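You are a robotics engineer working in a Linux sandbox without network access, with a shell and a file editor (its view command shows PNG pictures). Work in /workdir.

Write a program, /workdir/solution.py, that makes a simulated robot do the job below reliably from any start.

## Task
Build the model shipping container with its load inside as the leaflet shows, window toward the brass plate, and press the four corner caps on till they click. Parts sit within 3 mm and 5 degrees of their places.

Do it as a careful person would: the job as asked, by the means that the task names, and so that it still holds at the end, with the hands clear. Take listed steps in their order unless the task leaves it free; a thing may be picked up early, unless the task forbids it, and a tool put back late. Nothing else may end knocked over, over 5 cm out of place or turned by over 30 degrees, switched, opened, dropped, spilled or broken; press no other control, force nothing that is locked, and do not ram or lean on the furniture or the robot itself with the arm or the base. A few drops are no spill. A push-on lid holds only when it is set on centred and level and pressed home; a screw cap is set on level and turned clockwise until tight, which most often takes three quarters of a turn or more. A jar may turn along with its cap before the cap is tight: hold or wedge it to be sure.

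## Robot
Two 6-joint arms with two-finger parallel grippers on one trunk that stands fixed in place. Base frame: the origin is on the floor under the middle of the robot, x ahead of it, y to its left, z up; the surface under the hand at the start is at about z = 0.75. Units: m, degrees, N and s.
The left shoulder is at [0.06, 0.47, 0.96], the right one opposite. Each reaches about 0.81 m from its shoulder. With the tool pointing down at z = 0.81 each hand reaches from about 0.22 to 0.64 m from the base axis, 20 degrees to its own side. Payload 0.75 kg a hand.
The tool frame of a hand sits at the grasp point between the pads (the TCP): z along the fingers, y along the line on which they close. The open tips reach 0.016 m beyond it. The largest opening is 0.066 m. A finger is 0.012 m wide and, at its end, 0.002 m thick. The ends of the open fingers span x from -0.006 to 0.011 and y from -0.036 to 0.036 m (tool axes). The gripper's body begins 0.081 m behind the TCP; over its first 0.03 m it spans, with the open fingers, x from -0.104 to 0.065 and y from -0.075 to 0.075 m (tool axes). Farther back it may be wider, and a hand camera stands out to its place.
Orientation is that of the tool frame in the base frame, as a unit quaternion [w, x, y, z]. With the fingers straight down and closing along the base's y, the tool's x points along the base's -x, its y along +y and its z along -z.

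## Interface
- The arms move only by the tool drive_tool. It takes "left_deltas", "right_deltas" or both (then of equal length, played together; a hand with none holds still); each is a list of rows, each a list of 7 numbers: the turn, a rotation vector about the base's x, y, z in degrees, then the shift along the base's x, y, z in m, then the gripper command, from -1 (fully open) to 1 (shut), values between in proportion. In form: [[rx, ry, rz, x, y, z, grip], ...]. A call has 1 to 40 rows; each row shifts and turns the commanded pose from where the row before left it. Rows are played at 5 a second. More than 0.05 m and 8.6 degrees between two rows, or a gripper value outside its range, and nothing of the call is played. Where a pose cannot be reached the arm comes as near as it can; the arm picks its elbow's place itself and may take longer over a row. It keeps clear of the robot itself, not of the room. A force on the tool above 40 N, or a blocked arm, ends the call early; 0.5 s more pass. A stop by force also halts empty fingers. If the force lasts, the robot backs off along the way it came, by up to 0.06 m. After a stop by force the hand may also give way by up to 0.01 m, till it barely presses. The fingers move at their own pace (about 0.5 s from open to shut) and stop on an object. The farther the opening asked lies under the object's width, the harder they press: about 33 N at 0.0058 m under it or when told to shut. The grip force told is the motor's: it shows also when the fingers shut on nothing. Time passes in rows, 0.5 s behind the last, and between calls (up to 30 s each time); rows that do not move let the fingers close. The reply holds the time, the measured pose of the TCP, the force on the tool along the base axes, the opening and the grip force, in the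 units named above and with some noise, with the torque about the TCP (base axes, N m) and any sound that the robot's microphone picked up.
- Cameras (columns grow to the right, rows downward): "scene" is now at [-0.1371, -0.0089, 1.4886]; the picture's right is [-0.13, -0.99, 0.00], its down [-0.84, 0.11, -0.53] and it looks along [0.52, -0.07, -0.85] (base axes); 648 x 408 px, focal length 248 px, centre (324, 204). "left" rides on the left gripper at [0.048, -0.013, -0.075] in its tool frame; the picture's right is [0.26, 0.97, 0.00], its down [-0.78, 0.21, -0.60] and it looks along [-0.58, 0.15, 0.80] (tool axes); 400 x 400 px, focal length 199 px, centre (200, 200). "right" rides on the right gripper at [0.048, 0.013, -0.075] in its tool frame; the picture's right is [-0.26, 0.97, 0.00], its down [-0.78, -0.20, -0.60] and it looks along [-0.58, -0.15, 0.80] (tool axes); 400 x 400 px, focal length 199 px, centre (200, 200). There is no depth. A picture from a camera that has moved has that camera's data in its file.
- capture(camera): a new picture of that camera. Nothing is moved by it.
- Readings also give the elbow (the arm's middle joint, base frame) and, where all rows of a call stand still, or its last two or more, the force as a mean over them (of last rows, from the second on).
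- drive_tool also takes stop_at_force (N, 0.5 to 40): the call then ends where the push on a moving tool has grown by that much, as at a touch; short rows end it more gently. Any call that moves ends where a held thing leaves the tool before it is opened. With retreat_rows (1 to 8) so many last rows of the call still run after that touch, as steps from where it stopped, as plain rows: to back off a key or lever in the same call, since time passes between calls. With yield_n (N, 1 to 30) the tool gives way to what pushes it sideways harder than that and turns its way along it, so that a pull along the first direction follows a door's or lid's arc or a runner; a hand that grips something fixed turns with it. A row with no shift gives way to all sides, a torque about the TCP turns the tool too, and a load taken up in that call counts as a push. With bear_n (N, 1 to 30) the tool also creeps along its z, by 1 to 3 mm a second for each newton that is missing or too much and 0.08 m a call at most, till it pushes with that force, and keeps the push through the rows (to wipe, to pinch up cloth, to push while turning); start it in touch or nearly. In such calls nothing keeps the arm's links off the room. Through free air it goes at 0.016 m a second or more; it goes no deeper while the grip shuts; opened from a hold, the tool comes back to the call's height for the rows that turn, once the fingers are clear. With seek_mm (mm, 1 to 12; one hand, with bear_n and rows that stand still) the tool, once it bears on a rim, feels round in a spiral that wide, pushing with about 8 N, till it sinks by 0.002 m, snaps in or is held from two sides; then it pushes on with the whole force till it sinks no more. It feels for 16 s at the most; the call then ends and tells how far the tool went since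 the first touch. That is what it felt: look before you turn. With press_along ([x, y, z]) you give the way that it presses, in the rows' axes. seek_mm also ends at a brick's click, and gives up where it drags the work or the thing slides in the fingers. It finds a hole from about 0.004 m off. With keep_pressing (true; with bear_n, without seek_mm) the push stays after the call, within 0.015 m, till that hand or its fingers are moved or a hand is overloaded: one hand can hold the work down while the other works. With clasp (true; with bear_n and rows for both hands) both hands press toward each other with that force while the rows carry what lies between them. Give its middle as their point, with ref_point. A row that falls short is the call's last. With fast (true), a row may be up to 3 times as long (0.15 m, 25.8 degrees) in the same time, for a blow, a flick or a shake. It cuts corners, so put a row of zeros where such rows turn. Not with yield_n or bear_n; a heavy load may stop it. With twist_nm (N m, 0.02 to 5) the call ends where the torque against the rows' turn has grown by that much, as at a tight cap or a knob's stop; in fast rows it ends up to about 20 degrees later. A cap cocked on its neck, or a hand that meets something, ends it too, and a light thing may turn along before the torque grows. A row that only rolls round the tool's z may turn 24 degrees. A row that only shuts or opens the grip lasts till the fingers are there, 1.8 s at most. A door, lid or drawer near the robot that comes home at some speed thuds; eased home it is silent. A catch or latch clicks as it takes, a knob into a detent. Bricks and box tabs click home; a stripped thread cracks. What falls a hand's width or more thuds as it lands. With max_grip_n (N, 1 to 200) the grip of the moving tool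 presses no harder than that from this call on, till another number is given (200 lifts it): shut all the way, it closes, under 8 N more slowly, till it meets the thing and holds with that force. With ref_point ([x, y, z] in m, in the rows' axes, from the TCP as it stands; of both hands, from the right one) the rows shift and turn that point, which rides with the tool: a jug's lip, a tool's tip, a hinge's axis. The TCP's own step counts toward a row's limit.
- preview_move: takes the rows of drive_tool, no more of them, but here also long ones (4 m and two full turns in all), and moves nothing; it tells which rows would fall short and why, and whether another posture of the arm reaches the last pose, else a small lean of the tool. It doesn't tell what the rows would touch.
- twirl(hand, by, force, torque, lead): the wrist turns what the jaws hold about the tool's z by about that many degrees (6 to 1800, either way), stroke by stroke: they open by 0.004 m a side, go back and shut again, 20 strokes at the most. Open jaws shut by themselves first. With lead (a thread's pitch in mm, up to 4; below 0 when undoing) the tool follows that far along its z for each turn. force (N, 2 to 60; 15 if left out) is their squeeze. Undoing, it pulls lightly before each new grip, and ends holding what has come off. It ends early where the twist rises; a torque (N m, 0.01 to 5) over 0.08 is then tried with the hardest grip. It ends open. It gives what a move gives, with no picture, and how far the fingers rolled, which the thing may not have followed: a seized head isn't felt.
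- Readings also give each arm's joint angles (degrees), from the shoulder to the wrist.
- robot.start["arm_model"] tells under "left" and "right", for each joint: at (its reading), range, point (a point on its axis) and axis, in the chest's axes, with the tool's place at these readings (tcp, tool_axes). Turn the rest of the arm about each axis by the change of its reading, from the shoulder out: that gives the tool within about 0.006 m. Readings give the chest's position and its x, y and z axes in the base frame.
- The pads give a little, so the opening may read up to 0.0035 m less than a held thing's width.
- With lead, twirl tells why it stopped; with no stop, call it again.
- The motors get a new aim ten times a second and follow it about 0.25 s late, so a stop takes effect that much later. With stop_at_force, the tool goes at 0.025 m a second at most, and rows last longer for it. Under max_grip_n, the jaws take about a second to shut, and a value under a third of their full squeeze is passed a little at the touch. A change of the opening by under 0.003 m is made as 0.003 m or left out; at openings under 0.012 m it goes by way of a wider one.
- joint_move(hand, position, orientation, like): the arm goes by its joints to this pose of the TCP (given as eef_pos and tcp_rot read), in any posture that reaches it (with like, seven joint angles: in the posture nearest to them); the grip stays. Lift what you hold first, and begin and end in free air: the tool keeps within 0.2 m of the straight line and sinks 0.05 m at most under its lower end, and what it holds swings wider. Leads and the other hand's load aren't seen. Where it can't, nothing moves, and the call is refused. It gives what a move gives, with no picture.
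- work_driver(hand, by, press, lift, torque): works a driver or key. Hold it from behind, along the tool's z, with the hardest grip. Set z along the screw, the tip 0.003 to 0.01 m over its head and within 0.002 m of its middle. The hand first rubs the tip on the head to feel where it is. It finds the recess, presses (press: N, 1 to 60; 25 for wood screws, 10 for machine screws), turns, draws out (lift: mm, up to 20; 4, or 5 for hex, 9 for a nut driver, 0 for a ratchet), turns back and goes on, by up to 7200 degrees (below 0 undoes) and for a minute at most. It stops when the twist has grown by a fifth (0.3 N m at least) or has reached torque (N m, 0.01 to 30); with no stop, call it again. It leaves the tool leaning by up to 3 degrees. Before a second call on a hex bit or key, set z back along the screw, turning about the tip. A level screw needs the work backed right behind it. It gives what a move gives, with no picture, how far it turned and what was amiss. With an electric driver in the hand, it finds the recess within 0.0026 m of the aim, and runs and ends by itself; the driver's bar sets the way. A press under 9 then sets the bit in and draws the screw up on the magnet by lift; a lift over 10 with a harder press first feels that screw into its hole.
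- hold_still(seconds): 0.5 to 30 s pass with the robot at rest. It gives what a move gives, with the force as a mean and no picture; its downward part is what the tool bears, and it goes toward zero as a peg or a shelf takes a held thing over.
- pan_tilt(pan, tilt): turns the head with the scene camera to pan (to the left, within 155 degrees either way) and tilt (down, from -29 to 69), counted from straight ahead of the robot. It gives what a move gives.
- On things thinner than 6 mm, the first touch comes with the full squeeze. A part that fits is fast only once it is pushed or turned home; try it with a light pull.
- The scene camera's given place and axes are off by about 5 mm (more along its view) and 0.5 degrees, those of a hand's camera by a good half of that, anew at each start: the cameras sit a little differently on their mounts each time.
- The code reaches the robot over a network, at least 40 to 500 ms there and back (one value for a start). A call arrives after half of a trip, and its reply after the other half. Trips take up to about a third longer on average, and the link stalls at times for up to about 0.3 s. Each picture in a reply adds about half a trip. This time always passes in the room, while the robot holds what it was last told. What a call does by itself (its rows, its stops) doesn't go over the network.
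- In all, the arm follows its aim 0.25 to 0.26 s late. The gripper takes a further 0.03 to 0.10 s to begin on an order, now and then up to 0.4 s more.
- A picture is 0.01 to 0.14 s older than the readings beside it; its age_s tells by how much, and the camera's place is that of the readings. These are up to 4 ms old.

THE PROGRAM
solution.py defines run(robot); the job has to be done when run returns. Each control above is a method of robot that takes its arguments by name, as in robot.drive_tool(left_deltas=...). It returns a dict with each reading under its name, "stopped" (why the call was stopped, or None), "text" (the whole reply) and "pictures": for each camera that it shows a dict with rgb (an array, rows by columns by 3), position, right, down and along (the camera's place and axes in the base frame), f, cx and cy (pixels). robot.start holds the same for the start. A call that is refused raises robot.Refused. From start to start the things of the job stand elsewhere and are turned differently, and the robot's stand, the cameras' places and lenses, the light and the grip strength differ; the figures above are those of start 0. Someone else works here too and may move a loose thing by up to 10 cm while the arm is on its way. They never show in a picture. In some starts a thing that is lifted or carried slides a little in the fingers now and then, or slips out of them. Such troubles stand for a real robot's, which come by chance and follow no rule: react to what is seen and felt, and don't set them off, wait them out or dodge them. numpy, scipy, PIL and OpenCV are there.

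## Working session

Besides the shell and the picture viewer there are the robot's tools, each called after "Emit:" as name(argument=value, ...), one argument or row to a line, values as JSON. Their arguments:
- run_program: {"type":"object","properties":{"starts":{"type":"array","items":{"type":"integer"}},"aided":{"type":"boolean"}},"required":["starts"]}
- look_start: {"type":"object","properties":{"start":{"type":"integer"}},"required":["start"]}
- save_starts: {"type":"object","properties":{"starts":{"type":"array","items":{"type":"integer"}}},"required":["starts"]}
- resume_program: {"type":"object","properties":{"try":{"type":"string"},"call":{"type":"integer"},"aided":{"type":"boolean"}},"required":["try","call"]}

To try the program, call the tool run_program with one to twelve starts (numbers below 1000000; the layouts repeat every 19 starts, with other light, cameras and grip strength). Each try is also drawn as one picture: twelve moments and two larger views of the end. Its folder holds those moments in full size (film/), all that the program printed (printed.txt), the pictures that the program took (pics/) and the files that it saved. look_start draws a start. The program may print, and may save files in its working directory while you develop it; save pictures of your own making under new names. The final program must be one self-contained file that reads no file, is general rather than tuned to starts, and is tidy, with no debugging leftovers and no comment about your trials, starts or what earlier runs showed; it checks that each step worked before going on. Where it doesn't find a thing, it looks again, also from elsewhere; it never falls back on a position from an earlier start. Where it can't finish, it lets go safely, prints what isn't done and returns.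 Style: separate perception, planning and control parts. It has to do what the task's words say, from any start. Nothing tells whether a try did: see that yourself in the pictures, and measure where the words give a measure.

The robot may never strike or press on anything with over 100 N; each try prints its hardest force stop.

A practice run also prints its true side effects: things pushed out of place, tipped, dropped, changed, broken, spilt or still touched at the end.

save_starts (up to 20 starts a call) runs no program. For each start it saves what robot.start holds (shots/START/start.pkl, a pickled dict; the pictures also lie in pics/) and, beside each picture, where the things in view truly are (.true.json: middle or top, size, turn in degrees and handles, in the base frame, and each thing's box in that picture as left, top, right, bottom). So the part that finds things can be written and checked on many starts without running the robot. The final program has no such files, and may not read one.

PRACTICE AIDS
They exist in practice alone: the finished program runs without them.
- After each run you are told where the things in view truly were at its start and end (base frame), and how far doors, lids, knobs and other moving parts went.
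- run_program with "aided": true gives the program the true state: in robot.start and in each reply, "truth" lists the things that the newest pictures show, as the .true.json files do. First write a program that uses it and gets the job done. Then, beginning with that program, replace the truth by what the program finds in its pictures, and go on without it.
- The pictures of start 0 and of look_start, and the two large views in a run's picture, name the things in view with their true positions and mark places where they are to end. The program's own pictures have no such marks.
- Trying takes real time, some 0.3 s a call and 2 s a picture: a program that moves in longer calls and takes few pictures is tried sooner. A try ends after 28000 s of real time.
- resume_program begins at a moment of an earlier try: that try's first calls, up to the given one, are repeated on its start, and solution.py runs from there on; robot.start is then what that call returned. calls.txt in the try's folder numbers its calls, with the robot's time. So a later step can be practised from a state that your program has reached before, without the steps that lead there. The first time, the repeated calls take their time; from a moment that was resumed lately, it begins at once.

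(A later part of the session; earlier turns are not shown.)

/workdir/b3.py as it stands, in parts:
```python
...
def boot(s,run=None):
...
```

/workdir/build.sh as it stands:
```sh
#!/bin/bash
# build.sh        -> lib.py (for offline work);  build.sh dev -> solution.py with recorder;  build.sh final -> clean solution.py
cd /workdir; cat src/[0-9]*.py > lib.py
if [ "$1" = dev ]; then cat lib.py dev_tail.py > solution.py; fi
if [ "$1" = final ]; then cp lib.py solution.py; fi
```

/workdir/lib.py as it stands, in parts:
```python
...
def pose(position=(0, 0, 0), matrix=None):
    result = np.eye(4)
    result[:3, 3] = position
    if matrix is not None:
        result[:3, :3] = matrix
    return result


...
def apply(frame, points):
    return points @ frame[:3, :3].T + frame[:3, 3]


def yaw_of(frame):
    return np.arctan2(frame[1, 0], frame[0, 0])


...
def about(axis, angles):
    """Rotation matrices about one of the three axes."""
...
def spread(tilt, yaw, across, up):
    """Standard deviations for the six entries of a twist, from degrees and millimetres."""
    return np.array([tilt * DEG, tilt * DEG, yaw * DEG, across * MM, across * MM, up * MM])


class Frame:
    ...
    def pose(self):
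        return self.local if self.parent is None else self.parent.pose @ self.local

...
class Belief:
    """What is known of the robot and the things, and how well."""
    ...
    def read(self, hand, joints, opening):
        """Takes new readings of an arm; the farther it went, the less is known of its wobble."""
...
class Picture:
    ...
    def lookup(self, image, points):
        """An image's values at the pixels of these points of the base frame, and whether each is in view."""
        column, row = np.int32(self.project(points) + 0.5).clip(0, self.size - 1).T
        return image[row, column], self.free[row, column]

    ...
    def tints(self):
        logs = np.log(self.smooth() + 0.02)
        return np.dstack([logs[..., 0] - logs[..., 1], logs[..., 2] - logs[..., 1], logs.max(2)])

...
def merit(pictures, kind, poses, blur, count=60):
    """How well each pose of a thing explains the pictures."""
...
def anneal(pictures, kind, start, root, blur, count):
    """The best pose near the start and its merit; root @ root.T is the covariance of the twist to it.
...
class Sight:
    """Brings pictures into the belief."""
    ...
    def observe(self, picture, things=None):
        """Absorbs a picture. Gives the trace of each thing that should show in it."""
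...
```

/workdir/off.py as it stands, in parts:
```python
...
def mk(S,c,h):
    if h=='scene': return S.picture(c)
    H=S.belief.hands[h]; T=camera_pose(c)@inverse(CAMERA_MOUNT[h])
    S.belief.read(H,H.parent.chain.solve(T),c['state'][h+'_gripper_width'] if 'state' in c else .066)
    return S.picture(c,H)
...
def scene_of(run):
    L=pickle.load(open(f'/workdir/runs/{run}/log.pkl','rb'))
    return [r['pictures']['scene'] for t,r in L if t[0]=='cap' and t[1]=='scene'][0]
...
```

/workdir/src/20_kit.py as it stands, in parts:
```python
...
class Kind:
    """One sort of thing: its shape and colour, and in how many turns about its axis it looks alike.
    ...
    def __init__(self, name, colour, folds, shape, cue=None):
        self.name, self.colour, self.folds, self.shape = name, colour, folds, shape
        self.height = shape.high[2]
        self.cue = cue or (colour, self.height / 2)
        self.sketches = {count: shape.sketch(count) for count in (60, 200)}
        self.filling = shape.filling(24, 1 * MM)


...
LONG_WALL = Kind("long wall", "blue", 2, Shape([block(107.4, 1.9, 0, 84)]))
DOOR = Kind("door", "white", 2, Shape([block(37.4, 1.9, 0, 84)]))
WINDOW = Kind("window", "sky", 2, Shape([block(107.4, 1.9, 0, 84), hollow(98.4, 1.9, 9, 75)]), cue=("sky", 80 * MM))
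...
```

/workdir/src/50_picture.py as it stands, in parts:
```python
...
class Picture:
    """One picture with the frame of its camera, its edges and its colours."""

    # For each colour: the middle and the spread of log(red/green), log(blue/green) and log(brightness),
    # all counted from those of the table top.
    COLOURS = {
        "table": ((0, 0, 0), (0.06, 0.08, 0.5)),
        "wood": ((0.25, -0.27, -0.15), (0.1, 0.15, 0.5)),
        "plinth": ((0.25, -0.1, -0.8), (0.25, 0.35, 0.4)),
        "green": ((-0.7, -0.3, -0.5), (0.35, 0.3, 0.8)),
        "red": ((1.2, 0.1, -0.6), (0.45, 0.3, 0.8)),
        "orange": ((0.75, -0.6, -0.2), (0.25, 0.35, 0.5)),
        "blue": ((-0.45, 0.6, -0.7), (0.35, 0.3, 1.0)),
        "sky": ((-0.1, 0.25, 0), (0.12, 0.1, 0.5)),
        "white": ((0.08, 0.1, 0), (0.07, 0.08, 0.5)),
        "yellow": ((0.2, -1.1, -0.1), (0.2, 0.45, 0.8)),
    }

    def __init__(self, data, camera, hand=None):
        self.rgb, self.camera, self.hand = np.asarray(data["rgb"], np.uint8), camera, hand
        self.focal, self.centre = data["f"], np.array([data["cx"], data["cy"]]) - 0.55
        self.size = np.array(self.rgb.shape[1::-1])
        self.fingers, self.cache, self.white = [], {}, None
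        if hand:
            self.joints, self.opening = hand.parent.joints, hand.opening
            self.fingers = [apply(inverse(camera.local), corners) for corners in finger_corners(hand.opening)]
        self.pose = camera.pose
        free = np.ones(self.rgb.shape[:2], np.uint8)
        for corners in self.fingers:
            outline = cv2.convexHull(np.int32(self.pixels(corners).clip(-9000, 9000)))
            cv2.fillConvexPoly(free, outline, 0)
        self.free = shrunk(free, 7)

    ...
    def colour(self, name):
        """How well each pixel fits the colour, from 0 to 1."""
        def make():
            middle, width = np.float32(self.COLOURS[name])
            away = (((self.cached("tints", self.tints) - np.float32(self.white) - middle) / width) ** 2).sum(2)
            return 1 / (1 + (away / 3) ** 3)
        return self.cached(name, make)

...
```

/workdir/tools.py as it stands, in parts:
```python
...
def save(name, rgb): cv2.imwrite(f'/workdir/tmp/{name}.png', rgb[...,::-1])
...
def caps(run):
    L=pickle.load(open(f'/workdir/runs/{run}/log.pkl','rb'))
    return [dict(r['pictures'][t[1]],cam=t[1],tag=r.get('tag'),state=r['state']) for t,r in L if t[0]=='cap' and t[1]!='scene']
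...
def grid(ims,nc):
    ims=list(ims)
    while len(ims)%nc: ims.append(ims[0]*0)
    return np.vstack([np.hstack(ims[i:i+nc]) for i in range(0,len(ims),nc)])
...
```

```bash
cd /workdir && cat off.py tools.py b1.py b3.py explib.py sv.py
```

```text
import os; os.environ['OMP_NUM_THREADS']='1'
from lib import *; from tools import *; import time
np.set_printoptions(suppress=True,linewidth=220,precision=2)
def mk(S,c,h):
    if h=='scene': return S.picture(c)
    H=S.belief.hands[h]; T=camera_pose(c)@inverse(CAMERA_MOUNT[h])
    S.belief.read(H,H.parent.chain.solve(T),c['state'][h+'_gripper_width'] if 'state' in c else .066)
    return S.picture(c,H)
def draw(pic,traces,k=2,g=.7):
    im=up(gam(pic.rgb,g),k)
    for cs in pic.fingers:
        o=cv2.convexHull(np.int32(((pic.pixels(cs)+.5)*k).clip(-9000,9000))); cv2.polylines(im,[o],True,(0,255,255),1)
    for t in traces:
        t.locate()
        ok=np.abs(t.offsets)<.8 if hasattr(t,'offsets') and len(t.offsets)==len(t.points) else np.ones(len(t.points),bool)
        for (x,y),o in zip((t.pixels+.5)*k-.5,ok): cv2.circle(im,(int(x*16+.5),int(y*16+.5)),14,(255,0,255) if o and t.fit>.45 else (255,0,0) if t.fit>.45 else (255,255,0),-1,cv2.LINE_AA,4)
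    return im
def scene_of(run):
    L=pickle.load(open(f'/workdir/runs/{run}/log.pkl','rb'))
    return [r['pictures']['scene'] for t,r in L if t[0]=='cap' and t[1]=='scene'][0]
NAMES={'model plinth':PLINTH,'model pallet':PALLET,'model fruit bin':BIN,'model marble block':MARBLE,'model drum':DRUM,'corner post':POST,'long ribbed wall':LONG_WALL,'short ribbed wall':SHORT_WALL,'door panel':DOOR,'window panel':WINDOW,'container roof':ROOF}
def tpose(t):
    k=NAMES[t['name']]; return flat_pose(*t['centre'][:2],t['foot_top_z'][0],t['yaw']*DEG)
import pickle, json, numpy as np, cv2
def load(s): return pickle.load(open(f'/workdir/shots/{s}/start.pkl','rb'))
def truth(s):
    out=[]
    for c in ('scene','left','right'):
        for t in json.load(open(f'/workdir/shots/{s}/pics/000_{c}.true.json'))['things']:
            if not any(o['name']==t['name'] and o['centre']==t['centre'] for o in out): out.append(t)
    return out
def save(name, rgb): cv2.imwrite(f'/workdir/tmp/{name}.png', rgb[...,::-1])
def up(im,k,inter=cv2.INTER_CUBIC): return cv2.resize(im,None,fx=k,fy=k,interpolation=inter)
def caps(run):
    L=pickle.load(open(f'/workdir/runs/{run}/log.pkl','rb'))
    return [dict(r['pictures'][t[1]],cam=t[1],tag=r.get('tag'),state=r['state']) for t,r in L if t[0]=='cap' and t[1]!='scene']
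def gam(im,g=.6): return (255*(im/255.)**g).astype(np.uint8)
def grid(ims,nc):
    ims=list(ims)
    while len(ims)%nc: ims.append(ims[0]*0)
    return np.vstack([np.hstack(ims[i:i+nc]) for i in range(0,len(ims),nc)])
def crop(im,x,y,r,size=400):
    M=np.array([[size/2/r,0,size/2-(x+.5)*size/2/r-.5+size/4/r],[0,size/2/r,size/2-(y+.5)*size/2/r-.5+size/4/r]])
    return cv2.warpAffine(im,M,(size,size),flags=cv2.INTER_CUBIC)
from off import *
import sys
for s in map(int,sys.argv[1:]):
    B=Belief(); S=Sight(B); run=f'009_start{s}'; t0=time.time()
    sc=mk(S,scene_of(run),'scene')
    g=np.mgrid[.33:.66:.008,-.3:.25:.008,0:180:6].reshape(3,-1).T
    P=np.tile(np.eye(4),(len(g),1,1)); P[:,:3,:3]=about(2,g[:,2]*DEG); P[:,:2,3]=g[:,:2]; P[:,2,3]=TABLE
    m=merit([sc],PLINTH,P,2.5); p,mm=anneal([sc],PLINTH,P[m.argmax()],np.diag(spread(0,3,5,0)),2.5,100)
    T=[t for t in truth(s) if 'plinth' in t['name']][0]
    print(s,'scene',sc.white,round(m.max(),2),round(mm,2),(p[:2,3]-T['centre'][:2])*1000,round(wrap(2*(yaw_of(p)-T['yaw']*DEG))/2/DEG,1),round(time.time()-t0,2))
    pl=B.add(PLINTH,p,spread(.03,2,8,.3)); ims=[]
    for c in caps(run):
        pic=mk(S,c,c['cam']); tr=S.traces(pic,[pl]); b=S.blur_of(tr[0]) if tr else 0
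        r=S.observe(pic); ims.append(draw(pic,r.values(),1))
        print('%d/%.1f/%.2f'%(len(r[pl].points),b,r[pl].fit) if r else '-',end=' ')
    print(); print('   ',(pl.pose[:2,3]-T['centre'][:2])*1000,round(wrap(2*(yaw_of(pl.pose)-T['yaw']*DEG))/2/DEG,1),round(time.time()-t0,2),[H.parent.errors[:6]/DEG for H in B.hands.values()])
    save('a',grid(ims,5))
from off import *
import sys,collections
def boot(s,run=None):
    B=Belief(); S=Sight(B); run=run or f'009_start{s}'
    T=truth(s); t=[t for t in T if 'plinth' in t['name']][0]
    pl=B.add(PLINTH,tpose(t),spread(.03,1,3,.3))
    pics=[mk(S,c,c['cam']) for c in caps(run)]
    def size(p):
        H=p.hand; B.read(H,p.joints,p.opening); tr=S.traces(p,[pl]); return len(tr[0].points) if tr else 0
    order=sorted(pics,key=size,reverse=True)
    fits=[]
    for p in order:
        r=S.observe(p); fits.append(r[pl].fit if r else 0)
    for p in pics: B.read(p.hand,p.joints,p.opening); p.pose=p.camera.pose
    return B,S,pics,T,fits
if __name__=='__main__':
  acc=collections.defaultdict(list)
  for s in range(12):
    B,S,pics,T,fits=boot(s); print(s,np.array(fits),[np.median(v,0) for v in S.whites.values()])
    for t in T:
        if 'plinth' not in t['name'] and t['tilt']==0: B.add(NAMES[t['name']],tpose(t),spread(.1,1,1,.1))
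    for p in pics:
        ti=p.tints()-p.white; eye=p.pose[:3,3]
        for th in B.things:
            if norm(th.middle-eye)>.42: continue
            P=apply(th.pose,th.kind.filling); v,ok=p.lookup(ti,P); ok=ok>0
            for o in B.things:
                if o is not th: ok&=~o.shape.hides(apply(inverse(o.pose),eye),apply(inverse(o.pose),P),.002)
            acc[th.kind.name].append(v[ok])
  for k,v in acc.items():
    v=np.vstack(v); print('%12s'%k,len(v),*[np.percentile(v[:,i],[5,25,50,75,95]) for i in range(3)])
  pickle.dump({k:np.vstack(v) for k,v in acc.items()},open('tmp/col.pkl','wb'))
import numpy as np, pickle, json, time, os
from scipy.spatial.transform import Rotation as Rot
def qrot(q): return Rot.from_quat([q[1],q[2],q[3],q[0]]).as_matrix()
DOWN=np.array([[-1,0,0],[0,1,0],[0,0,-1.]])
def Rz(a): return Rot.from_euler('z',a,degrees=True).as_matrix()
def Ry(a): return Rot.from_euler('y',a,degrees=True).as_matrix()
def Rx(a): return Rot.from_euler('x',a,degrees=True).as_matrix()
SIDE={'left':1,'right':-1}
L1=np.hypot(.3,.06); A1=np.degrees(np.arctan2(.3,.06)); L2=.3; L3=.2
def fk(h,q):
    s=SIDE[h]
    R=Rz(-s*q[0]); p=np.array([.06,.47*s,.96])
    R=R@Ry(q[1]); p=p+R@[.06,0,.3]
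    R=R@Ry(q[2]-90); p=p+R@[.3,0,0]
    R=R@Rx(-s*q[3])@Ry(q[4])@Rx(-s*q[5]); p=p+R@[L3,0,0]
    return p,R@Ry(90)
def ik(h,p,R,near=None):
    s=SIDE[h]; w=np.array(p)-L3*R[:,2]-[.06,.47*s,.96]
    d=np.linalg.norm(w)
    if d>0.603 or d<0.15: return None
    q0=-s*np.degrees(np.arctan2(w[1],w[0])); el=np.degrees(np.arctan2(w[2],np.hypot(w[0],w[1])))
    a=np.degrees(np.arccos((L1**2+d*d-L2**2)/(2*L1*d))); b=np.degrees(np.arccos((d*d-L1**2-L2**2)/(2*L1*L2)))
    q1=A1-el-a; q2=b+90-A1
    M=(Rz(-s*q0)@Ry(q1+q2-90)).T@R@Ry(-90)
    e=Rot.from_matrix(M).as_euler('XYX',degrees=True)
    return np.array([q0,q1,q2,-s*e[0],e[1],-s*e[2]])
def tool(az,tilt,roll=0):
    "fingers lean toward azimuth az by tilt; roll 0 = camera on the near/lower side"
    return Rz(az)@Ry(-tilt)@DOWN@Rz(roll)
class Bot:
    def __init__(s,robot):
        s.r=robot; s.last=robot.start; s.log=[('start',robot.start)]
        s.grip={'left':-1,'right':-1}
        s.cmd={h:s.pose(h) for h in SIDE}
    def pose(s,h): return np.array(s.last[h+'_eef_pos']),qrot(s.last[h+'_tcp_rot'])
    def q(s,h): return np.delete(s.last[h+'_joint angles'],2)
    def note(s,tag,r):
        if 'left_eef_pos' in r: s.last=r
        s.log.append((tag,r)); return r
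    def play(s,h,poses,hold=0,quiet=False,**k):
        rows=[]; p0,R0=s.cmd[h]
        for p,R in poses:
            rows.append([*map(float,Rot.from_matrix(R@R0.T).as_rotvec(degrees=True)),*map(float,p-p0),s.grip[h]]); p0,R0=p,R
        rows+=[[0,0,0,0,0,0,s.grip[h]]]*hold
        for i in range(0,len(rows),40):
            r=s.r.drive_tool(**{h+'_deltas':rows[i:i+40]},**k)
            s.note(('go',h,p0,R0),r)
            if r['stopped']: break
        s.cmd[h]=(p0,R0)
        p1,R1=s.pose(h)
        odd=[l for l in r['text'].split('\n') if not l.startswith(('left_','right_','clock','chest','head','left joints','right joints'))]
        if not quiet or odd or r['stopped']: print('go',h,np.round(p0,4),'err',np.round((p1-p0)*1000,1),np.round(Rot.from_matrix(R1@R0.T).as_rotvec(degrees=True),1),r['stopped'],r[h+'_contact_force'],r[h+'_gripper_width'],odd)
        return r
    def go(s,h,p,R=None,step=0.04,astep=7,**k):
        p0,R0=s.cmd[h]; R=R0 if R is None else R
        dp=np.array(p)-p0; rv=Rot.from_matrix(R@R0.T).as_rotvec(degrees=True)
        n=int(max(1,np.ceil(np.linalg.norm(dp)/step),np.ceil(np.linalg.norm(rv)/astep)))
        return s.play(h,[(p0+dp*i/n,Rot.from_rotvec(rv*i/n,degrees=True).as_matrix()@R0) for i in range(1,n+1)],**k)
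    def jgo(s,h,p,R,**k):
        qa=ik(h,*s.cmd[h]); qb=ik(h,p,R)
        if qb is None or abs(qb[5])>172 or abs(qb[3])>172 or qb[4]>124 or qb[4]<12: print('unreachable',h,p,qb); return None
        if qa is None: qa=s.q(h)
        n=int(np.abs(qb-qa).sum()/7)+1
        while True:
            P=[s.cmd[h]]+[fk(h,qa+(qb-qa)*i/n) for i in range(1,n+1)]
            if all(np.linalg.norm(a[0]-b[0])<.045 and Rot.from_matrix(a[1]@b[1].T).magnitude()<np.radians(8) for a,b in zip(P,P[1:])): break
            n+=1
        return s.play(h,P[1:],**k)
    def cap(s,c):
        r=s.r.capture(camera=c); r=dict(r); r['state']=s.last
        return s.note(('cap',c),r)
    def dump(s):
        pickle.dump(s.log,open('log.pkl','wb'))
CAM={'left':np.array([.048,-.013,-.075]),'right':np.array([.048,.013,-.075])}
ALONG={'left':np.array([-.58,.15,.8]),'right':np.array([-.58,-.15,.8])}
def quat(R):
    x,y,z,w=Rot.from_matrix(R).as_quat(); return [float(w),float(x),float(y),float(z)]
OFF={'right':np.array([1.32,.49,-.6,-3.42,-.21,-2.9]),'left':np.array([.41,.13,-.28,-1.21,.11,-2.0])}
def true(h,p,R): return fk(h,ik(h,p,R)-OFF[h])
def jm(b,h,p,R):
    q=ik(h,p,R)
    r=b.note(('go',h,np.array(p),R),b.r.joint_move(hand=h,position=list(map(float,p)),orientation=quat(R),like=list(map(float,np.insert(q,2,0))))); b.cmd[h]=(np.array(p),R)
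    return r
MOUNT={'left':(np.array([48.2,-12.7,-73.9])/1000,Rot.from_rotvec([-31.163,-23.958,72.394],degrees=True).as_matrix()),'right':(np.array([48.3,12.8,-74.0])/1000,Rot.from_rotvec([-25.688,-33.37,100.77],degrees=True).as_matrix())}
def look(h,eye,at,az):
    "az: direction (for the left arm) in which the camera's line of sight leans from the fingers"
    s=SIDE[h]; eye=np.array(eye)*[1,s,1]; at=np.array([at[0],at[1]*s,.76]); a=(at-eye)/np.linalg.norm(at-eye)
    R=Rz(az*s)@DOWN; c=R@MOUNT[h][1][:,2]; ax=np.cross(c,a)
    R=Rot.from_rotvec(ax/np.linalg.norm(ax)*np.arccos(c@a)).as_matrix()@R
    return eye-R@MOUNT[h][0],R
MID=[((.27,.07,1.05),(.43,.0),-15),((.43,.17,1.03),(.46,.0),-80),((.33,.10,1.03),(.45,.12),30),((.33,.05,1.03),(.45,-.07),-45),((.47,.20,1.06),(.38,.05),-130)]
OUT=[((.29,.30,1.06),(.43,.30),0),((.40,.48,1.05),(.44,.28),-75),((.42,.22,1.06),(.44,.34),70),((.33,.40,1.10),(.40,.33),-30),((.55,.36,1.06),(.47,.28),-120)]
```

```bash
cd /workdir && ls runs shots | head -60; cat shots/0/pics/000_scene.true.json 2>/dev/null | head -c 3000; ls shots/0 shots/0/pics; ls runs/009_start0 runs/009_start0/film | head -60
```

```text
runs:
002_start1
003_start13
004_start13
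005_start13
006_start13
007_start13
008_start13
009_start0
009_start1
009_start10
009_start11
009_start2
009_start3
009_start4
009_start5
009_start6
009_start7
009_start8
009_start9

shots:
0
1
10
11
12
13
14
15
16
17
18
2
3
4
5
6
7
8
9
{"time_s": 0.0, "things": [{"name": "model plinth", "centre": [0.552, -0.051, 0.811], "size": [0.27, 0.132, 0.122], "yaw": -96.0, "tilt": 0, "foot_top_z": [0.75, 0.872], "box": [278, 122, 349, 168]}, {"name": "model pallet", "centre": [0.372, 0.29, 0.77], "size": [0.05, 0.05, 0.016], "yaw": -28.0, "tilt": 0, "foot_top_z": [0.762, 0.778], "box": [210, 189, 231, 207]}, {"name": "model pallet", "centre": [0.356, 0.107, 0.766], "size": [0.05, 0.05, 0.016], "yaw": 1.0, "tilt": 19, "foot_top_z": [0.75, 0.782], "box": [266, 189, 282, 204]}, {"name": "model pallet", "centre": [0.437, -0.262, 0.77], "size": [0.05, 0.05, 0.016], "yaw": -90.0, "tilt": 0, "foot_top_z": [0.762, 0.778], "box": [365, 161, 381, 175]}, {"name": "model fruit bin", "centre": [0.345, 0.206, 0.778], "size": [0.044, 0.044, 0.033], "yaw": -118.0, "tilt": 0, "foot_top_z": [0.762, 0.795], "box": [234, 191, 254, 209]}, {"name": "model fruit bin", "centre": [0.437, -0.35, 0.778], "size": [0.044, 0.044, 0.033], "yaw": -90.0, "tilt": 0, "foot_top_z": [0.762, 0.795], "box": [388, 157, 405, 171]}, {"name": "model marble block", "centre": [0.462, -0.421, 0.785], "size": [0.036, 0.036, 0.046], "yaw": -88.0, "tilt": 0, "foot_top_z": [0.762, 0.808], "box": [405, 148, 421, 164]}, {"name": "model drum", "centre": [0.376, -0.243, 0.786], "size": [0.036, 0.036, 0.048], "yaw": -4.0, "tilt": 0, "foot_top_z": [0.762, 0.81], "box": [366, 171, 379, 187]}, {"name": "corner post", "centre": [0.458, 0.358, 0.804], "size": [0.018, 0.018, 0.085], "yaw": -90.0, "tilt": 0, "foot_top_z": [0.762, 0.847], "box":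 [191, 164, 207, 183]}, {"name": "corner post", "centre": [0.508, -0.453, 0.804], "size": [0.018, 0.018, 0.085], "yaw": -90.0, "tilt": 0, "foot_top_z": [0.762, 0.847], "box": [413, 133, 426, 151]}, {"name": "corner post", "centre": [0.458, 0.305, 0.804], "size": [0.018, 0.018, 0.085], "yaw": -90.0, "tilt": 0, "foot_top_z": [0.762, 0.847], "box": [207, 162, 222, 182]}, {"name": "corner post", "centre": [0.507, -0.383, 0.804], "size": [0.018, 0.018, 0.085], "yaw": -90.0, "tilt": 0, "foot_top_z": [0.762, 0.847], "box": [396, 135, 407, 155]}, {"name": "long ribbed wall", "centre": [0.607, -0.353, 0.796], "size": [0.215, 0.004, 0.084], "yaw": -90.0, "tilt": 0, "foot_top_z": [0.754, 0.838], "box": [359, 118, 415, 139]}, {"name": "short ribbed wall", "centre": [0.458, 0.17, 0.796], "size": [0.075, 0.004, 0.084], "yaw": -90.0, "tilt": 0, "foot_top_z": [0.754, 0.838], "box": [240, 161, 267, 178]}, {"name": "door panel", "centre": [0.507, -0.278, 0.796], "size": [0.075, 0.004, 0.084], "yaw": -90.0, "tilt": 0, "foot_top_z": [0.754, 0.838], "box": [363, 140, 386, 157]}, {"name": "window panel", "centre": [0.557, -0.353, 0.796], "size": [0.215, 0.004, 0.084], "yaw": -90.0, "tilt": 0, "foot_top_z": [0.754, 0.838], "box": [362, 127, 420, 147]}]}shots/0:
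pics
start.pkl

shots/0/pics:
000_left.json
000_left.png
000_left.true.json
000_right.json
000_right.png
000_right.true.json
000_scene.json
000_scene.png
000_scene.true.json
runs/009_start0:
calls.txt
film
film.png
log.pkl
pics
printed.txt
solution.py

runs/009_start0/film:
00_0s.png
01_13s.png
02_20s.png
03_31s.png
04_40s.png
05_53s.png
06_58s.png
07_75s.png
08_81s.png
09_95s.png
10_102s.png
11_113s.png
```

View /workdir/start0/pics/000_scene.png

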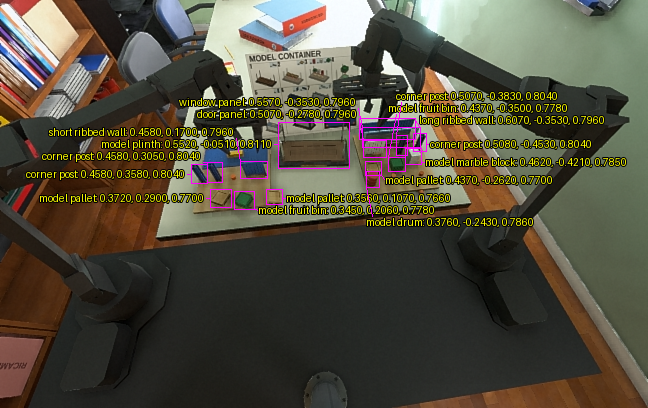

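```bash
cd /workdir && ./build.sh && time python b3.py 2>&1 | tail -40; ls tmp | head -100
```

```text
0 [0.93 0.85 0.85 0.89 0.9  0.89 0.93 0.92 0.8  0.75 0.78 0.81 0.96 0.9  0.94 0.82 0.94 0.82 0.   0.27] [array([-0.01, -0.21, -0.51], dtype=float32), array([-0.05, -0.19, -0.55], dtype=float32)]
1 [0.85 0.9  0.87 0.95 0.95 0.89 0.85 0.89 0.82 0.94 0.88 0.94 0.77 0.81 0.91 0.9  0.69 0.   0.   0.83] [array([-0.  , -0.22, -0.56], dtype=float32), array([ 0.02, -0.23, -0.53], dtype=float32)]
2 [0.93 0.95 0.87 0.93 0.85 0.94 0.97 0.95 0.91 0.9  0.7  0.86 0.89 0.86 0.83 0.89 0.96 1.   0.99 0.  ] [array([-0.03, -0.22, -0.59], dtype=float32), array([ 0.01, -0.23, -0.45], dtype=float32)]
3 [0.89 0.94 0.94 0.9  0.85 0.89 0.9  0.9  0.99 0.94 0.79 0.94 0.88 0.86 0.63 0.88 0.   0.   0.   0.  ] [array([ 0.03, -0.24, -0.48], dtype=float32), array([-0.06, -0.19, -0.61], dtype=float32)]
4 [0.94 0.87 0.95 0.93 0.9  0.81 0.91 0.94 0.93 0.84 0.95 0.93 0.77 0.88 0.94 0.82 0.83 0.   0.   0.  ] [array([-0.01, -0.2 , -0.53], dtype=float32), array([-0.04, -0.19, -0.7 ], dtype=float32)]
5 [0.98 0.96 0.97 0.97 0.92 0.84 0.97 0.96 0.99 0.86 0.89 0.95 0.82 0.86 0.88 0.71 0.   0.   0.   0.  ] [array([-0.01, -0.22, -0.58], dtype=float32), array([-0.05, -0.19, -0.57], dtype=float32)]
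6 [0.92 0.97 0.98 0.9  0.97 0.95 0.96 0.88 0.9  0.93 0.92 0.87 0.95 0.98 0.81 0.86 0.   0.   0.89 0.  ] [array([-0.01, -0.22, -0.58], dtype=float32), array([ 0.04, -0.24, -0.51], dtype=float32)]
7 [0.94 0.92 0.95 0.95 0.93 0.93 0.95 0.9  0.93 0.88 0.45 0.88 0.97 0.89 0.85 0.73 0.74 0.96 1.   0.  ] [array([-0.04, -0.21, -0.53], dtype=float32), array([-0.03, -0.18, -0.52], dtype=float32)]
8 [0.98 0.96 0.9  0.95 0.96 0.93 0.92 0.92 0.89 0.95 0.94 0.98 0.88 0.85 0.91 0.97 1.   0.83 0.   0.  ] [array([-0.01, -0.22, -0.51], dtype=float32), array([-0.02, -0.2 , -0.49], dtype=float32)]
9 [0.95 0.94 0.94 0.99 0.87 0.84 0.97 0.96 0.84 0.91 0.95 0.96 0.88 0.91 0.72 1.   0.   0.   0.   0.  ] [array([-0.02, -0.21, -0.36], dtype=float32), array([-0.04, -0.21, -0.55], dtype=float32)]
10 [0.92 0.96 0.94 0.92 0.95 0.93 0.91 0.95 0.79 0.95 0.79 0.79 0.89 0.79 0.96 0.94 0.79 0.82 0.   0.  ] [array([-0.02, -0.19, -0.6 ], dtype=float32), array([ 0.01, -0.2 , -0.63], dtype=float32)]
11 [0.95 0.94 0.92 0.95 0.86 0.95 0.89 0.91 0.84 0.   0.83 0.97 0.85 0.83 0.85 0.76 0.6  1.   0.5  0.  ] [array([-0.01, -0.21, -0.54], dtype=float32), array([-0.03, -0.17, -0.39], dtype=float32)]
      pallet 4654 [0.15 0.18 0.2  0.22 0.26] [-0.41 -0.32 -0.29 -0.27 -0.22] [-0.61 -0.26 -0.11  0.01  0.15]
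         bin 2958 [-0.9  -0.83 -0.77 -0.69 -0.42] [-0.52 -0.42 -0.39 -0.36 -0.27] [-0.98 -0.63 -0.49 -0.37 -0.23]
        post 5268 [-0.37 -0.23 -0.11  0.    0.15] [-0.04  0.31  0.46  0.56  0.69] [-1.62 -1.16 -0.81 -0.51 -0.19]
  short wall 2802 [-0.43 -0.33 -0.2  -0.03  0.18] [-0.09  0.36  0.51  0.59  0.65] [-0.92 -0.65 -0.49 -0.36 -0.19]
      plinth 2435 [-0.03  0.2   0.23  0.25  0.27] [-0.17 -0.15 -0.14 -0.09  0.11] [-1.26 -0.66 -0.45 -0.36 -0.28]
        drum 984 [0.73 0.99 1.1  1.18 1.27] [-0.23 -0.13 -0.02  0.02  0.06] [-0.5  -0.18 -0.05  0.02  0.14]
marble block 986 [-0.01 -0.    0.    0.02  0.09] [-0.04  0.08  0.11  0.12  0.14] [-0.52 -0.04  0.18  0.24  0.32]
   long wall 684 [-0.51 -0.42 -0.24 -0.04  0.14] [-0.06  0.32  0.54  0.63  0.68] [-1.18 -0.94 -0.8  -0.66 -0.32]
        door 1802 [-0.    0.08  0.1   0.12  0.22] [-0.21 -0.02  0.01  0.05  0.14] [-0.73 -0.38 -0.19 -0.06  0.26]
      window 999 [-0.22 -0.18 -0.09  0.11  0.25] [-0.32 -0.09  0.17  0.27  0.3 ] [-1.12 -0.7  -0.42 -0.1   0.27]
a.png
all.txt
b.png
c.png
col.pkl
ims.pkl
m0.png
m1.png
m2.png
m3.png
m4.png
poses.pkl
s13.png
s15.png
s16.png
real	0m15.467s
user	0m15.055s
sys	0m0.307s
```

```bash
cd /workdir && cat > c1.py <<'E'
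from off import *
import sys
s=int(sys.argv[1]); C=caps(f'009_start{s}')
print([c['cam'][0] for c in C])
idx=list(map(int,sys.argv[2:]))
save('a',grid([up(gam(C[i]['rgb'],.8),1.25) for i in idx],3))
E
python c1.py 2 5 6 7 15 16 17
```

```text
['l', 'l', 'l', 'l', 'l', 'l', 'l', 'l', 'l', 'l', 'r', 'r', 'r', 'r', 'r', 'r', 'r', 'r', 'r', 'r']
```

View /workdir/tmp/a.png

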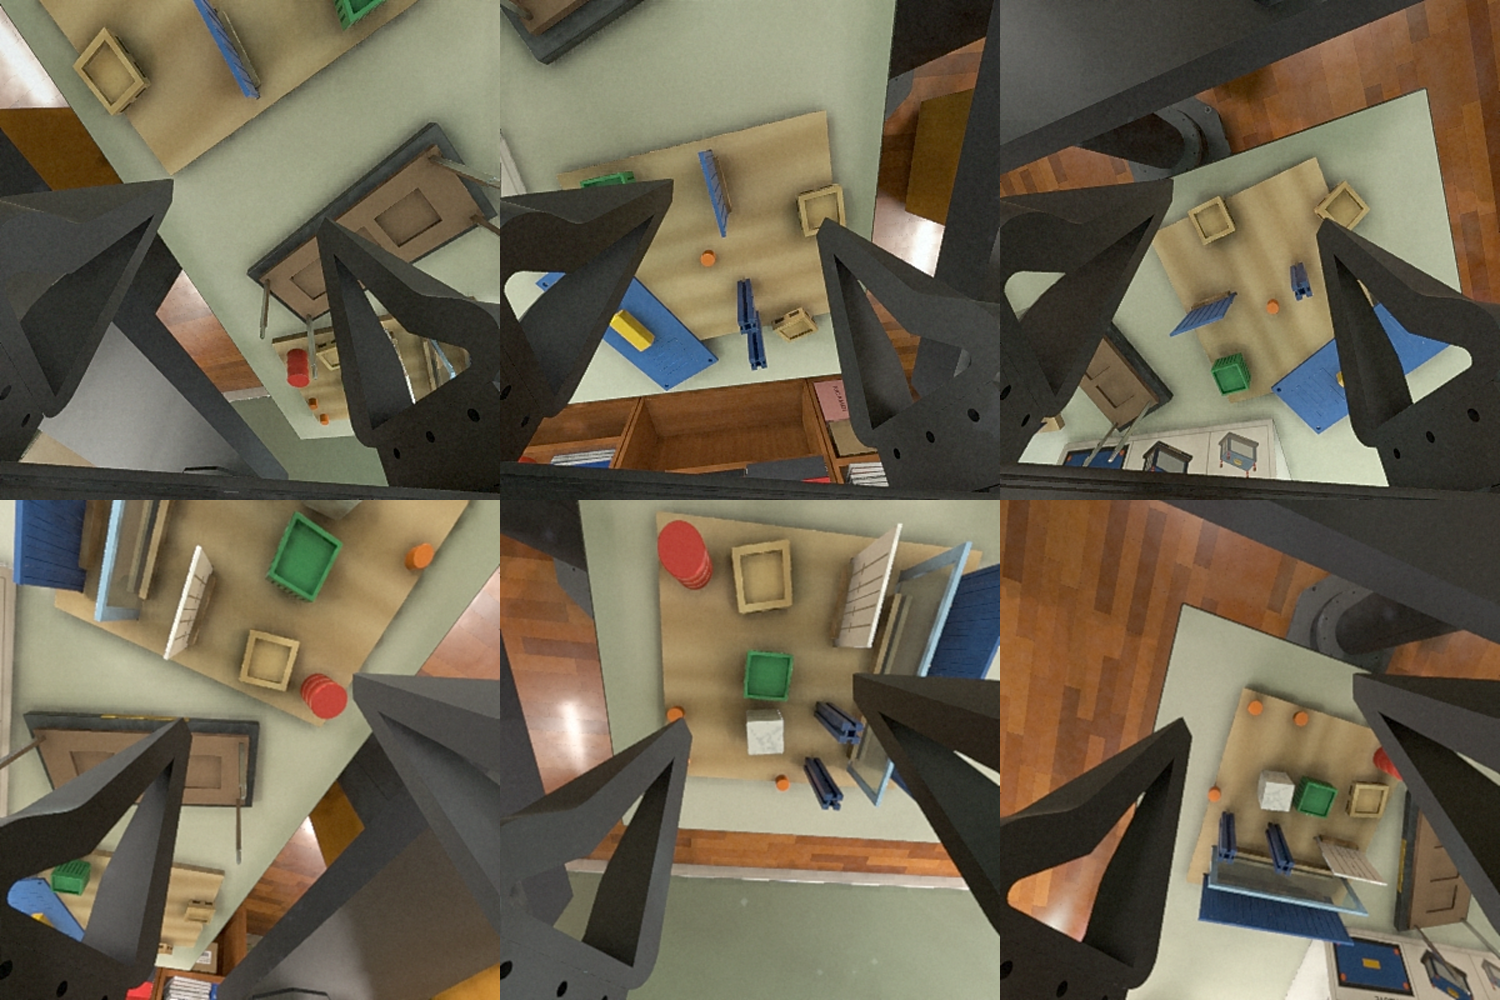

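```bash
cd /workdir && cat > c2.py <<'E'
from b3 import *
# boards + colours of caps / yellow / board
acc=collections.defaultdict(list)
ims=[]
for s in range(12):
    B,S,pics,T,fits=boot(s); sc=mk(S,scene_of(f'009_start{s}'),'scene'); r=S.observe(sc); print(s,[round(t.fit,2) for t in r.values()],sc.white,end=' ')
    for side in (1,-1):
        g=np.mgrid[.35:.65:.008,.15:.5:.008,-12:12.1:3].reshape(3,-1).T
        P=np.tile(np.eye(4),(len(g),1,1)); P[:,:3,:3]=about(2,g[:,2]*DEG); P[:,:2,3]=g[:,:2]*(1,side); P[:,2,3]=TABLE
        m=merit([sc],BOARD,P,2.5); p,mm=anneal([sc]+pics,BOARD,P[m.argmax()],np.diag(spread(0,2,8,0)),4,60)
        b=B.add(BOARD,p,spread(.03,1,3,.3)); f=[]
        for q in pics+[sc]:
            r=S.observe(q,[b]); f+=[t.fit for t in r.values()]
        print('|',round(mm,2),b.pose[:3,3]*1000,round(yaw_of(b.pose)/DEG,1),np.median(f).round(2),end=' ')
        for q in pics:
            P=apply(b.pose,np.mgrid[-.14:.14:.02,-.12:.12:.02,.012:1].reshape(3,-1).T); v,ok=q.lookup(q.tints()-q.white,P); acc['board'].append(v[ok>0])
    print()
    for q in pics:
        g=np.mgrid[.25:.66:.003,-.5:.5:.003,.772:1].reshape(3,-1).T; v,ok=q.lookup(q.tints()-q.white,g); v=v[ok>0]; acc['all'].append(v[::3])
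    ims.append(up(gam(sc.rgb[90:240,160:490],.8),1.5))
save('a',grid(ims,3))
for k,v in acc.items():
    v=np.vstack(v); print('%12s'%k,len(v),*[np.percentile(v[:,i],[5,25,50,75,95]) for i in range(3)])
v=np.vstack(acc['all']); v=v[v[:,2]>-1.2]
H=np.histogram2d(v[:,1],v[:,0],bins=(250,250),range=((-2.5,1.25),(-1.5,2.25)))[0]
im=cv2.applyColorMap(np.uint8(np.log1p(H)/np.log1p(H.max())*255),cv2.COLORMAP_JET)[...,::-1]; im=up(im.copy(),3,cv2.INTER_NEAREST)
for t in np.arange(-2.5,2.3,.5):
    cv2.putText(im,'%.1f'%t,(int((t+1.5)*200),740),0,.4,(255,255,255)); cv2.putText(im,'%.1f'%t,(0,int((t+2.5)*200)),0,.4,(255,255,255))
save('b',im)
E
time python c2.py
```

```text
0 [np.float32(0.86)] [-0.05 -0.18 -0.49] | 0.69 [469.39 250.38 750.17] 0.2 0.69 | 0.77 [ 476.4  -352.88  749.74] 0.5 0.79 
1 [np.float32(0.91)] [ 0.03 -0.25 -0.6 ] | 0.77 [470.41 250.95 750.03] 0.0 0.76 | 0.62 [ 468.84 -349.79  749.89] 0.1 0.66 
2 [np.float32(0.87)] [-0.01 -0.23 -0.51] | 0.74 [447.27 342.04 749.87] 8.2 0.69 | 0.75 [ 478.72 -245.07  749.78] 0.7 0.77 
3 [np.float32(0.83)] [-0.03 -0.21 -0.42] | 0.74 [424.83 158.05 750.77] -0.1 0.44 | 0.7 [ 421.65 -438.18  749.51] -4.0 0.76 
4 [np.float32(0.87)] [-0.   -0.21 -0.55] | 0.74 [473.61 249.51 749.8 ] -3.7 0.78 | 0.8 [ 474.52 -351.7   750.  ] 0.1 0.85 
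5 [np.float32(0.88)] [-0.14 -0.13 -0.49] | 0.57 [425.41 137.01 749.81] -2.5 0.61 | 0.73 [ 431.76 -445.82  749.73] 1.7 0.76 
6 [np.float32(0.86)] [ 0.01 -0.25 -0.64] | 0.77 [430.84 145.47 750.03] 0.2 0.66 | 0.62 [ 407.82 -451.66  749.71] 0.1 0.62 
7 [np.float32(0.85)] [-0.01 -0.21 -0.63] | 0.55 [406.9  242.43 749.93] -1.5 0.38 | 0.77 [ 470.49 -349.3   750.21] -0.1 0.77 
8 [np.float32(0.86)] [-0.02 -0.22 -0.73] | 0.47 [407.57 247.47 750.06] 0.1 0.54 | 0.79 [ 479.01 -349.98  749.91] 0.1 0.86 
9 [np.float32(0.85)] [-0.03 -0.21 -0.45] | 0.6 [406.96 162.02 750.17] 0.2 0.37 | 0.63 [ 478.89 -449.09  749.82] 0.3 0.82 
10 [np.float32(0.84)] [-0.02 -0.18 -0.47] | 0.69 [482.05 347.8  749.89] -1.0 0.67 | 0.72 [ 472.02 -246.56  749.78] 2.2 0.71 
11 [np.float32(0.78)] [-0.01 -0.22 -0.82] | 0.77 [470.58 247.83 750.28] 0.1 0.78 | 0.74 [ 461.46 -360.26  749.53] 0.9 0.81 
       board 38391 [-0.49  0.03  0.16  0.19  0.24] [-0.39 -0.23 -0.18 -0.02  0.6 ] [-0.95 -0.44 -0.21 -0.05  0.11]
         all 1655313 [-0.41 -0.01  0.02  0.18  0.38] [-0.35 -0.17 -0.02  0.02  0.56] [-1.   -0.42 -0.16  0.01  0.18]
real	0m32.897s
user	0m31.977s
sys	0m0.578s
```

View /workdir/tmp/a.png

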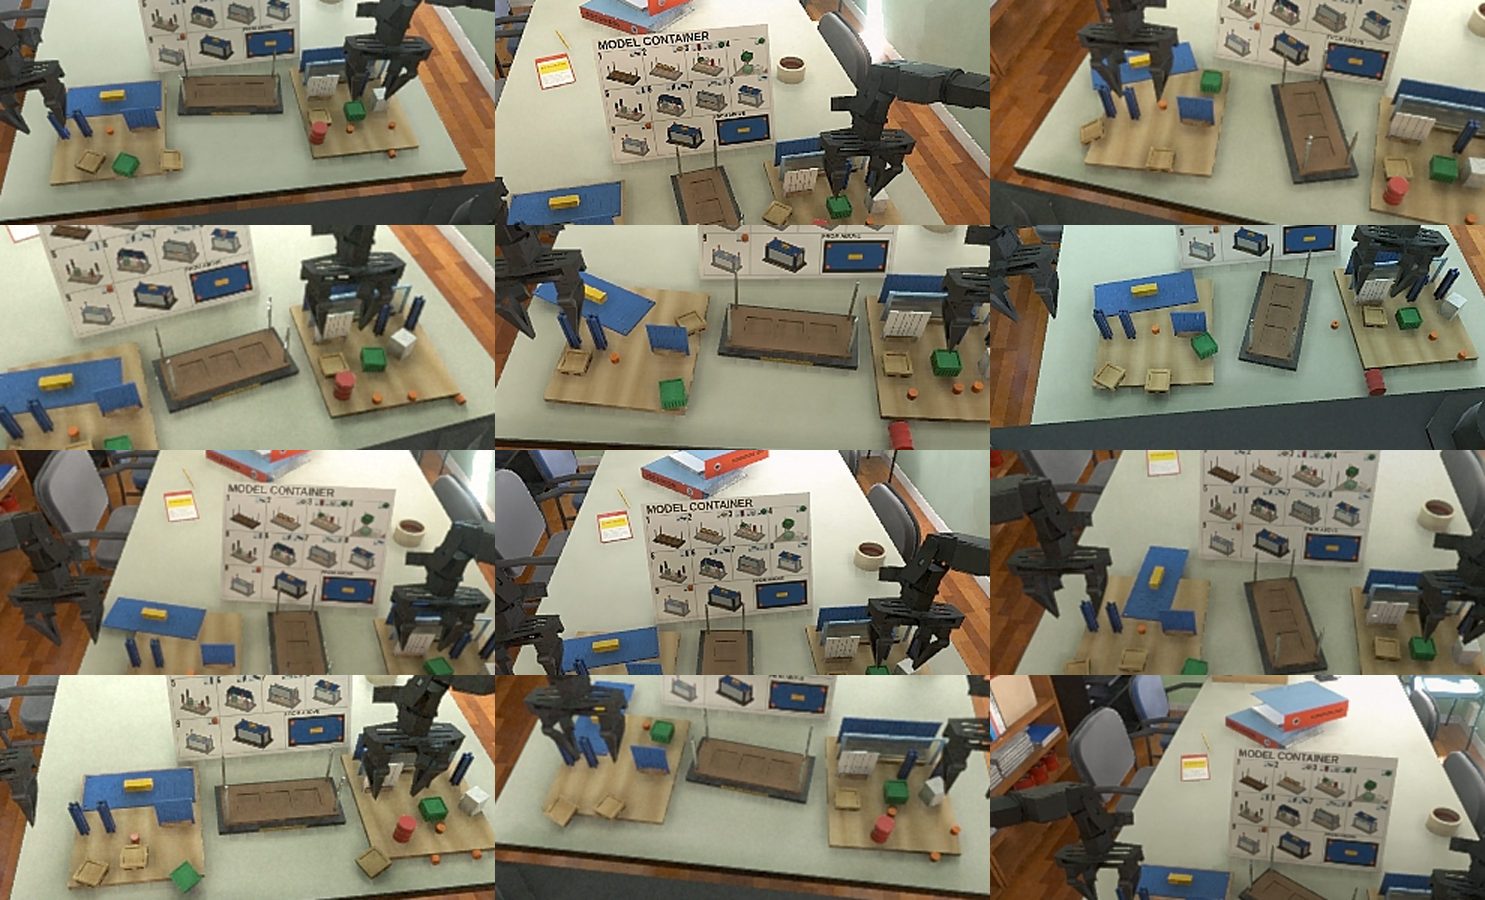

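View /workdir/tmp/b.png

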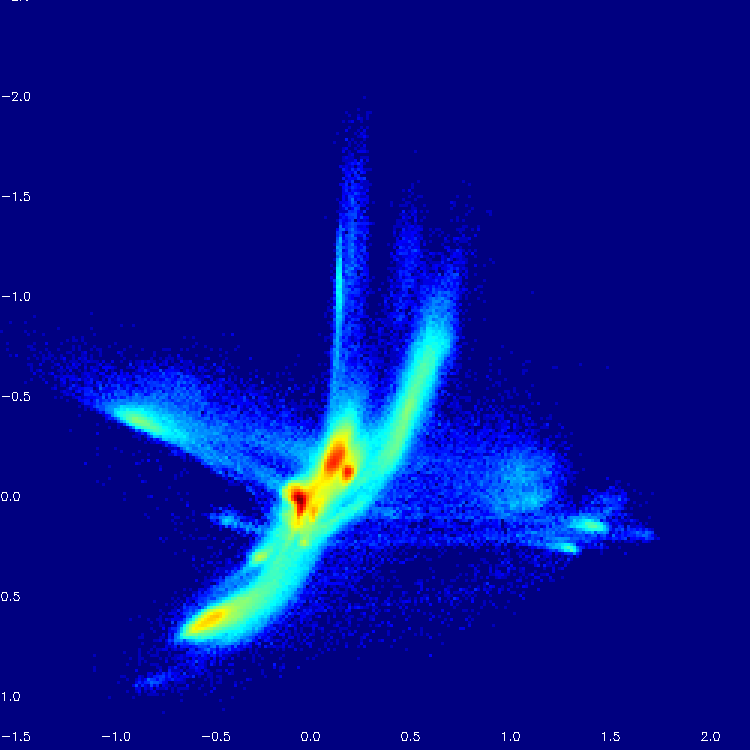

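```bash
cd /workdir && python - <<'E'
import re
p='src/50_picture.py'; s=open(p).read()
a=s.index('    COLOURS = {'); b=s.index('    def __init__(self, data, camera, hand=None):')
s=s[:a]+'''    COLOURS = {
        "table": ((0, 0, 0), (0.06, 0.08, 0.5)),
        "wood": ((0.19, -0.25, -0.2), (0.05, 0.1, 0.5)),
        "plinth": ((0.17, -0.05, -0.8), (0.15, 0.15, 0.45)),
        "green": ((-0.75, -0.4, -0.5), (0.3, 0.2, 0.8)),
        "red": ((1.15, 0, -0.2), (0.3, 0.18, 0.7)),
        "orange": ((0.7, -0.7, 0.05), (0.2, 0.35, 0.3)),
        "blue": ((-0.28, 0.55, -0.7), (0.25, 0.17, 0.8)),
        "sky": ((-0.16, 0.25, 0), (0.09, 0.07, 0.45)),
        "white": ((0.01, 0.11, 0.1), (0.04, 0.045, 0.35)),
        "ivory": ((0.09, 0.03, -0.1), (0.045, 0.06, 0.45)),
        "yellow": ((0.22, -1.2, -0.1), (0.12, 0.45, 0.8)),
    }

'''+s[b:]
open(p,'w').write(s)
p='src/20_kit.py'; s=open(p).read()
s=s.replace('Kind("door", "white"','Kind("door", "ivory"')
open(p,'w').write(s)
E
./build.sh; cat > c3.py <<'E'
from off import *
import sys
s=int(sys.argv[1]); C=caps(f'009_start{s}'); B=Belief(); S=Sight(B)
pics=[mk(S,c,c['cam']) for c in C]
cols={'wood':(200,160,90),'green':(0,255,0),'red':(255,0,0),'orange':(255,128,0),'blue':(0,0,255),'sky':(0,255,255),'white':(255,255,255),'ivory':(255,0,255),'yellow':(255,255,0)}
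ims=[]
for i in map(int,sys.argv[2:]):
    p=pics[i]; im=sum(p.colour(k)[...,None]*np.array(v) for k,v in cols.items()).clip(0,255).astype(np.uint8)
    ims+=[p.rgb,im*p.free[...,None]]
save('a',grid(ims,4))
E
python c3.py 5 6 7 9 16 17 19
```

```text
(no output)
```

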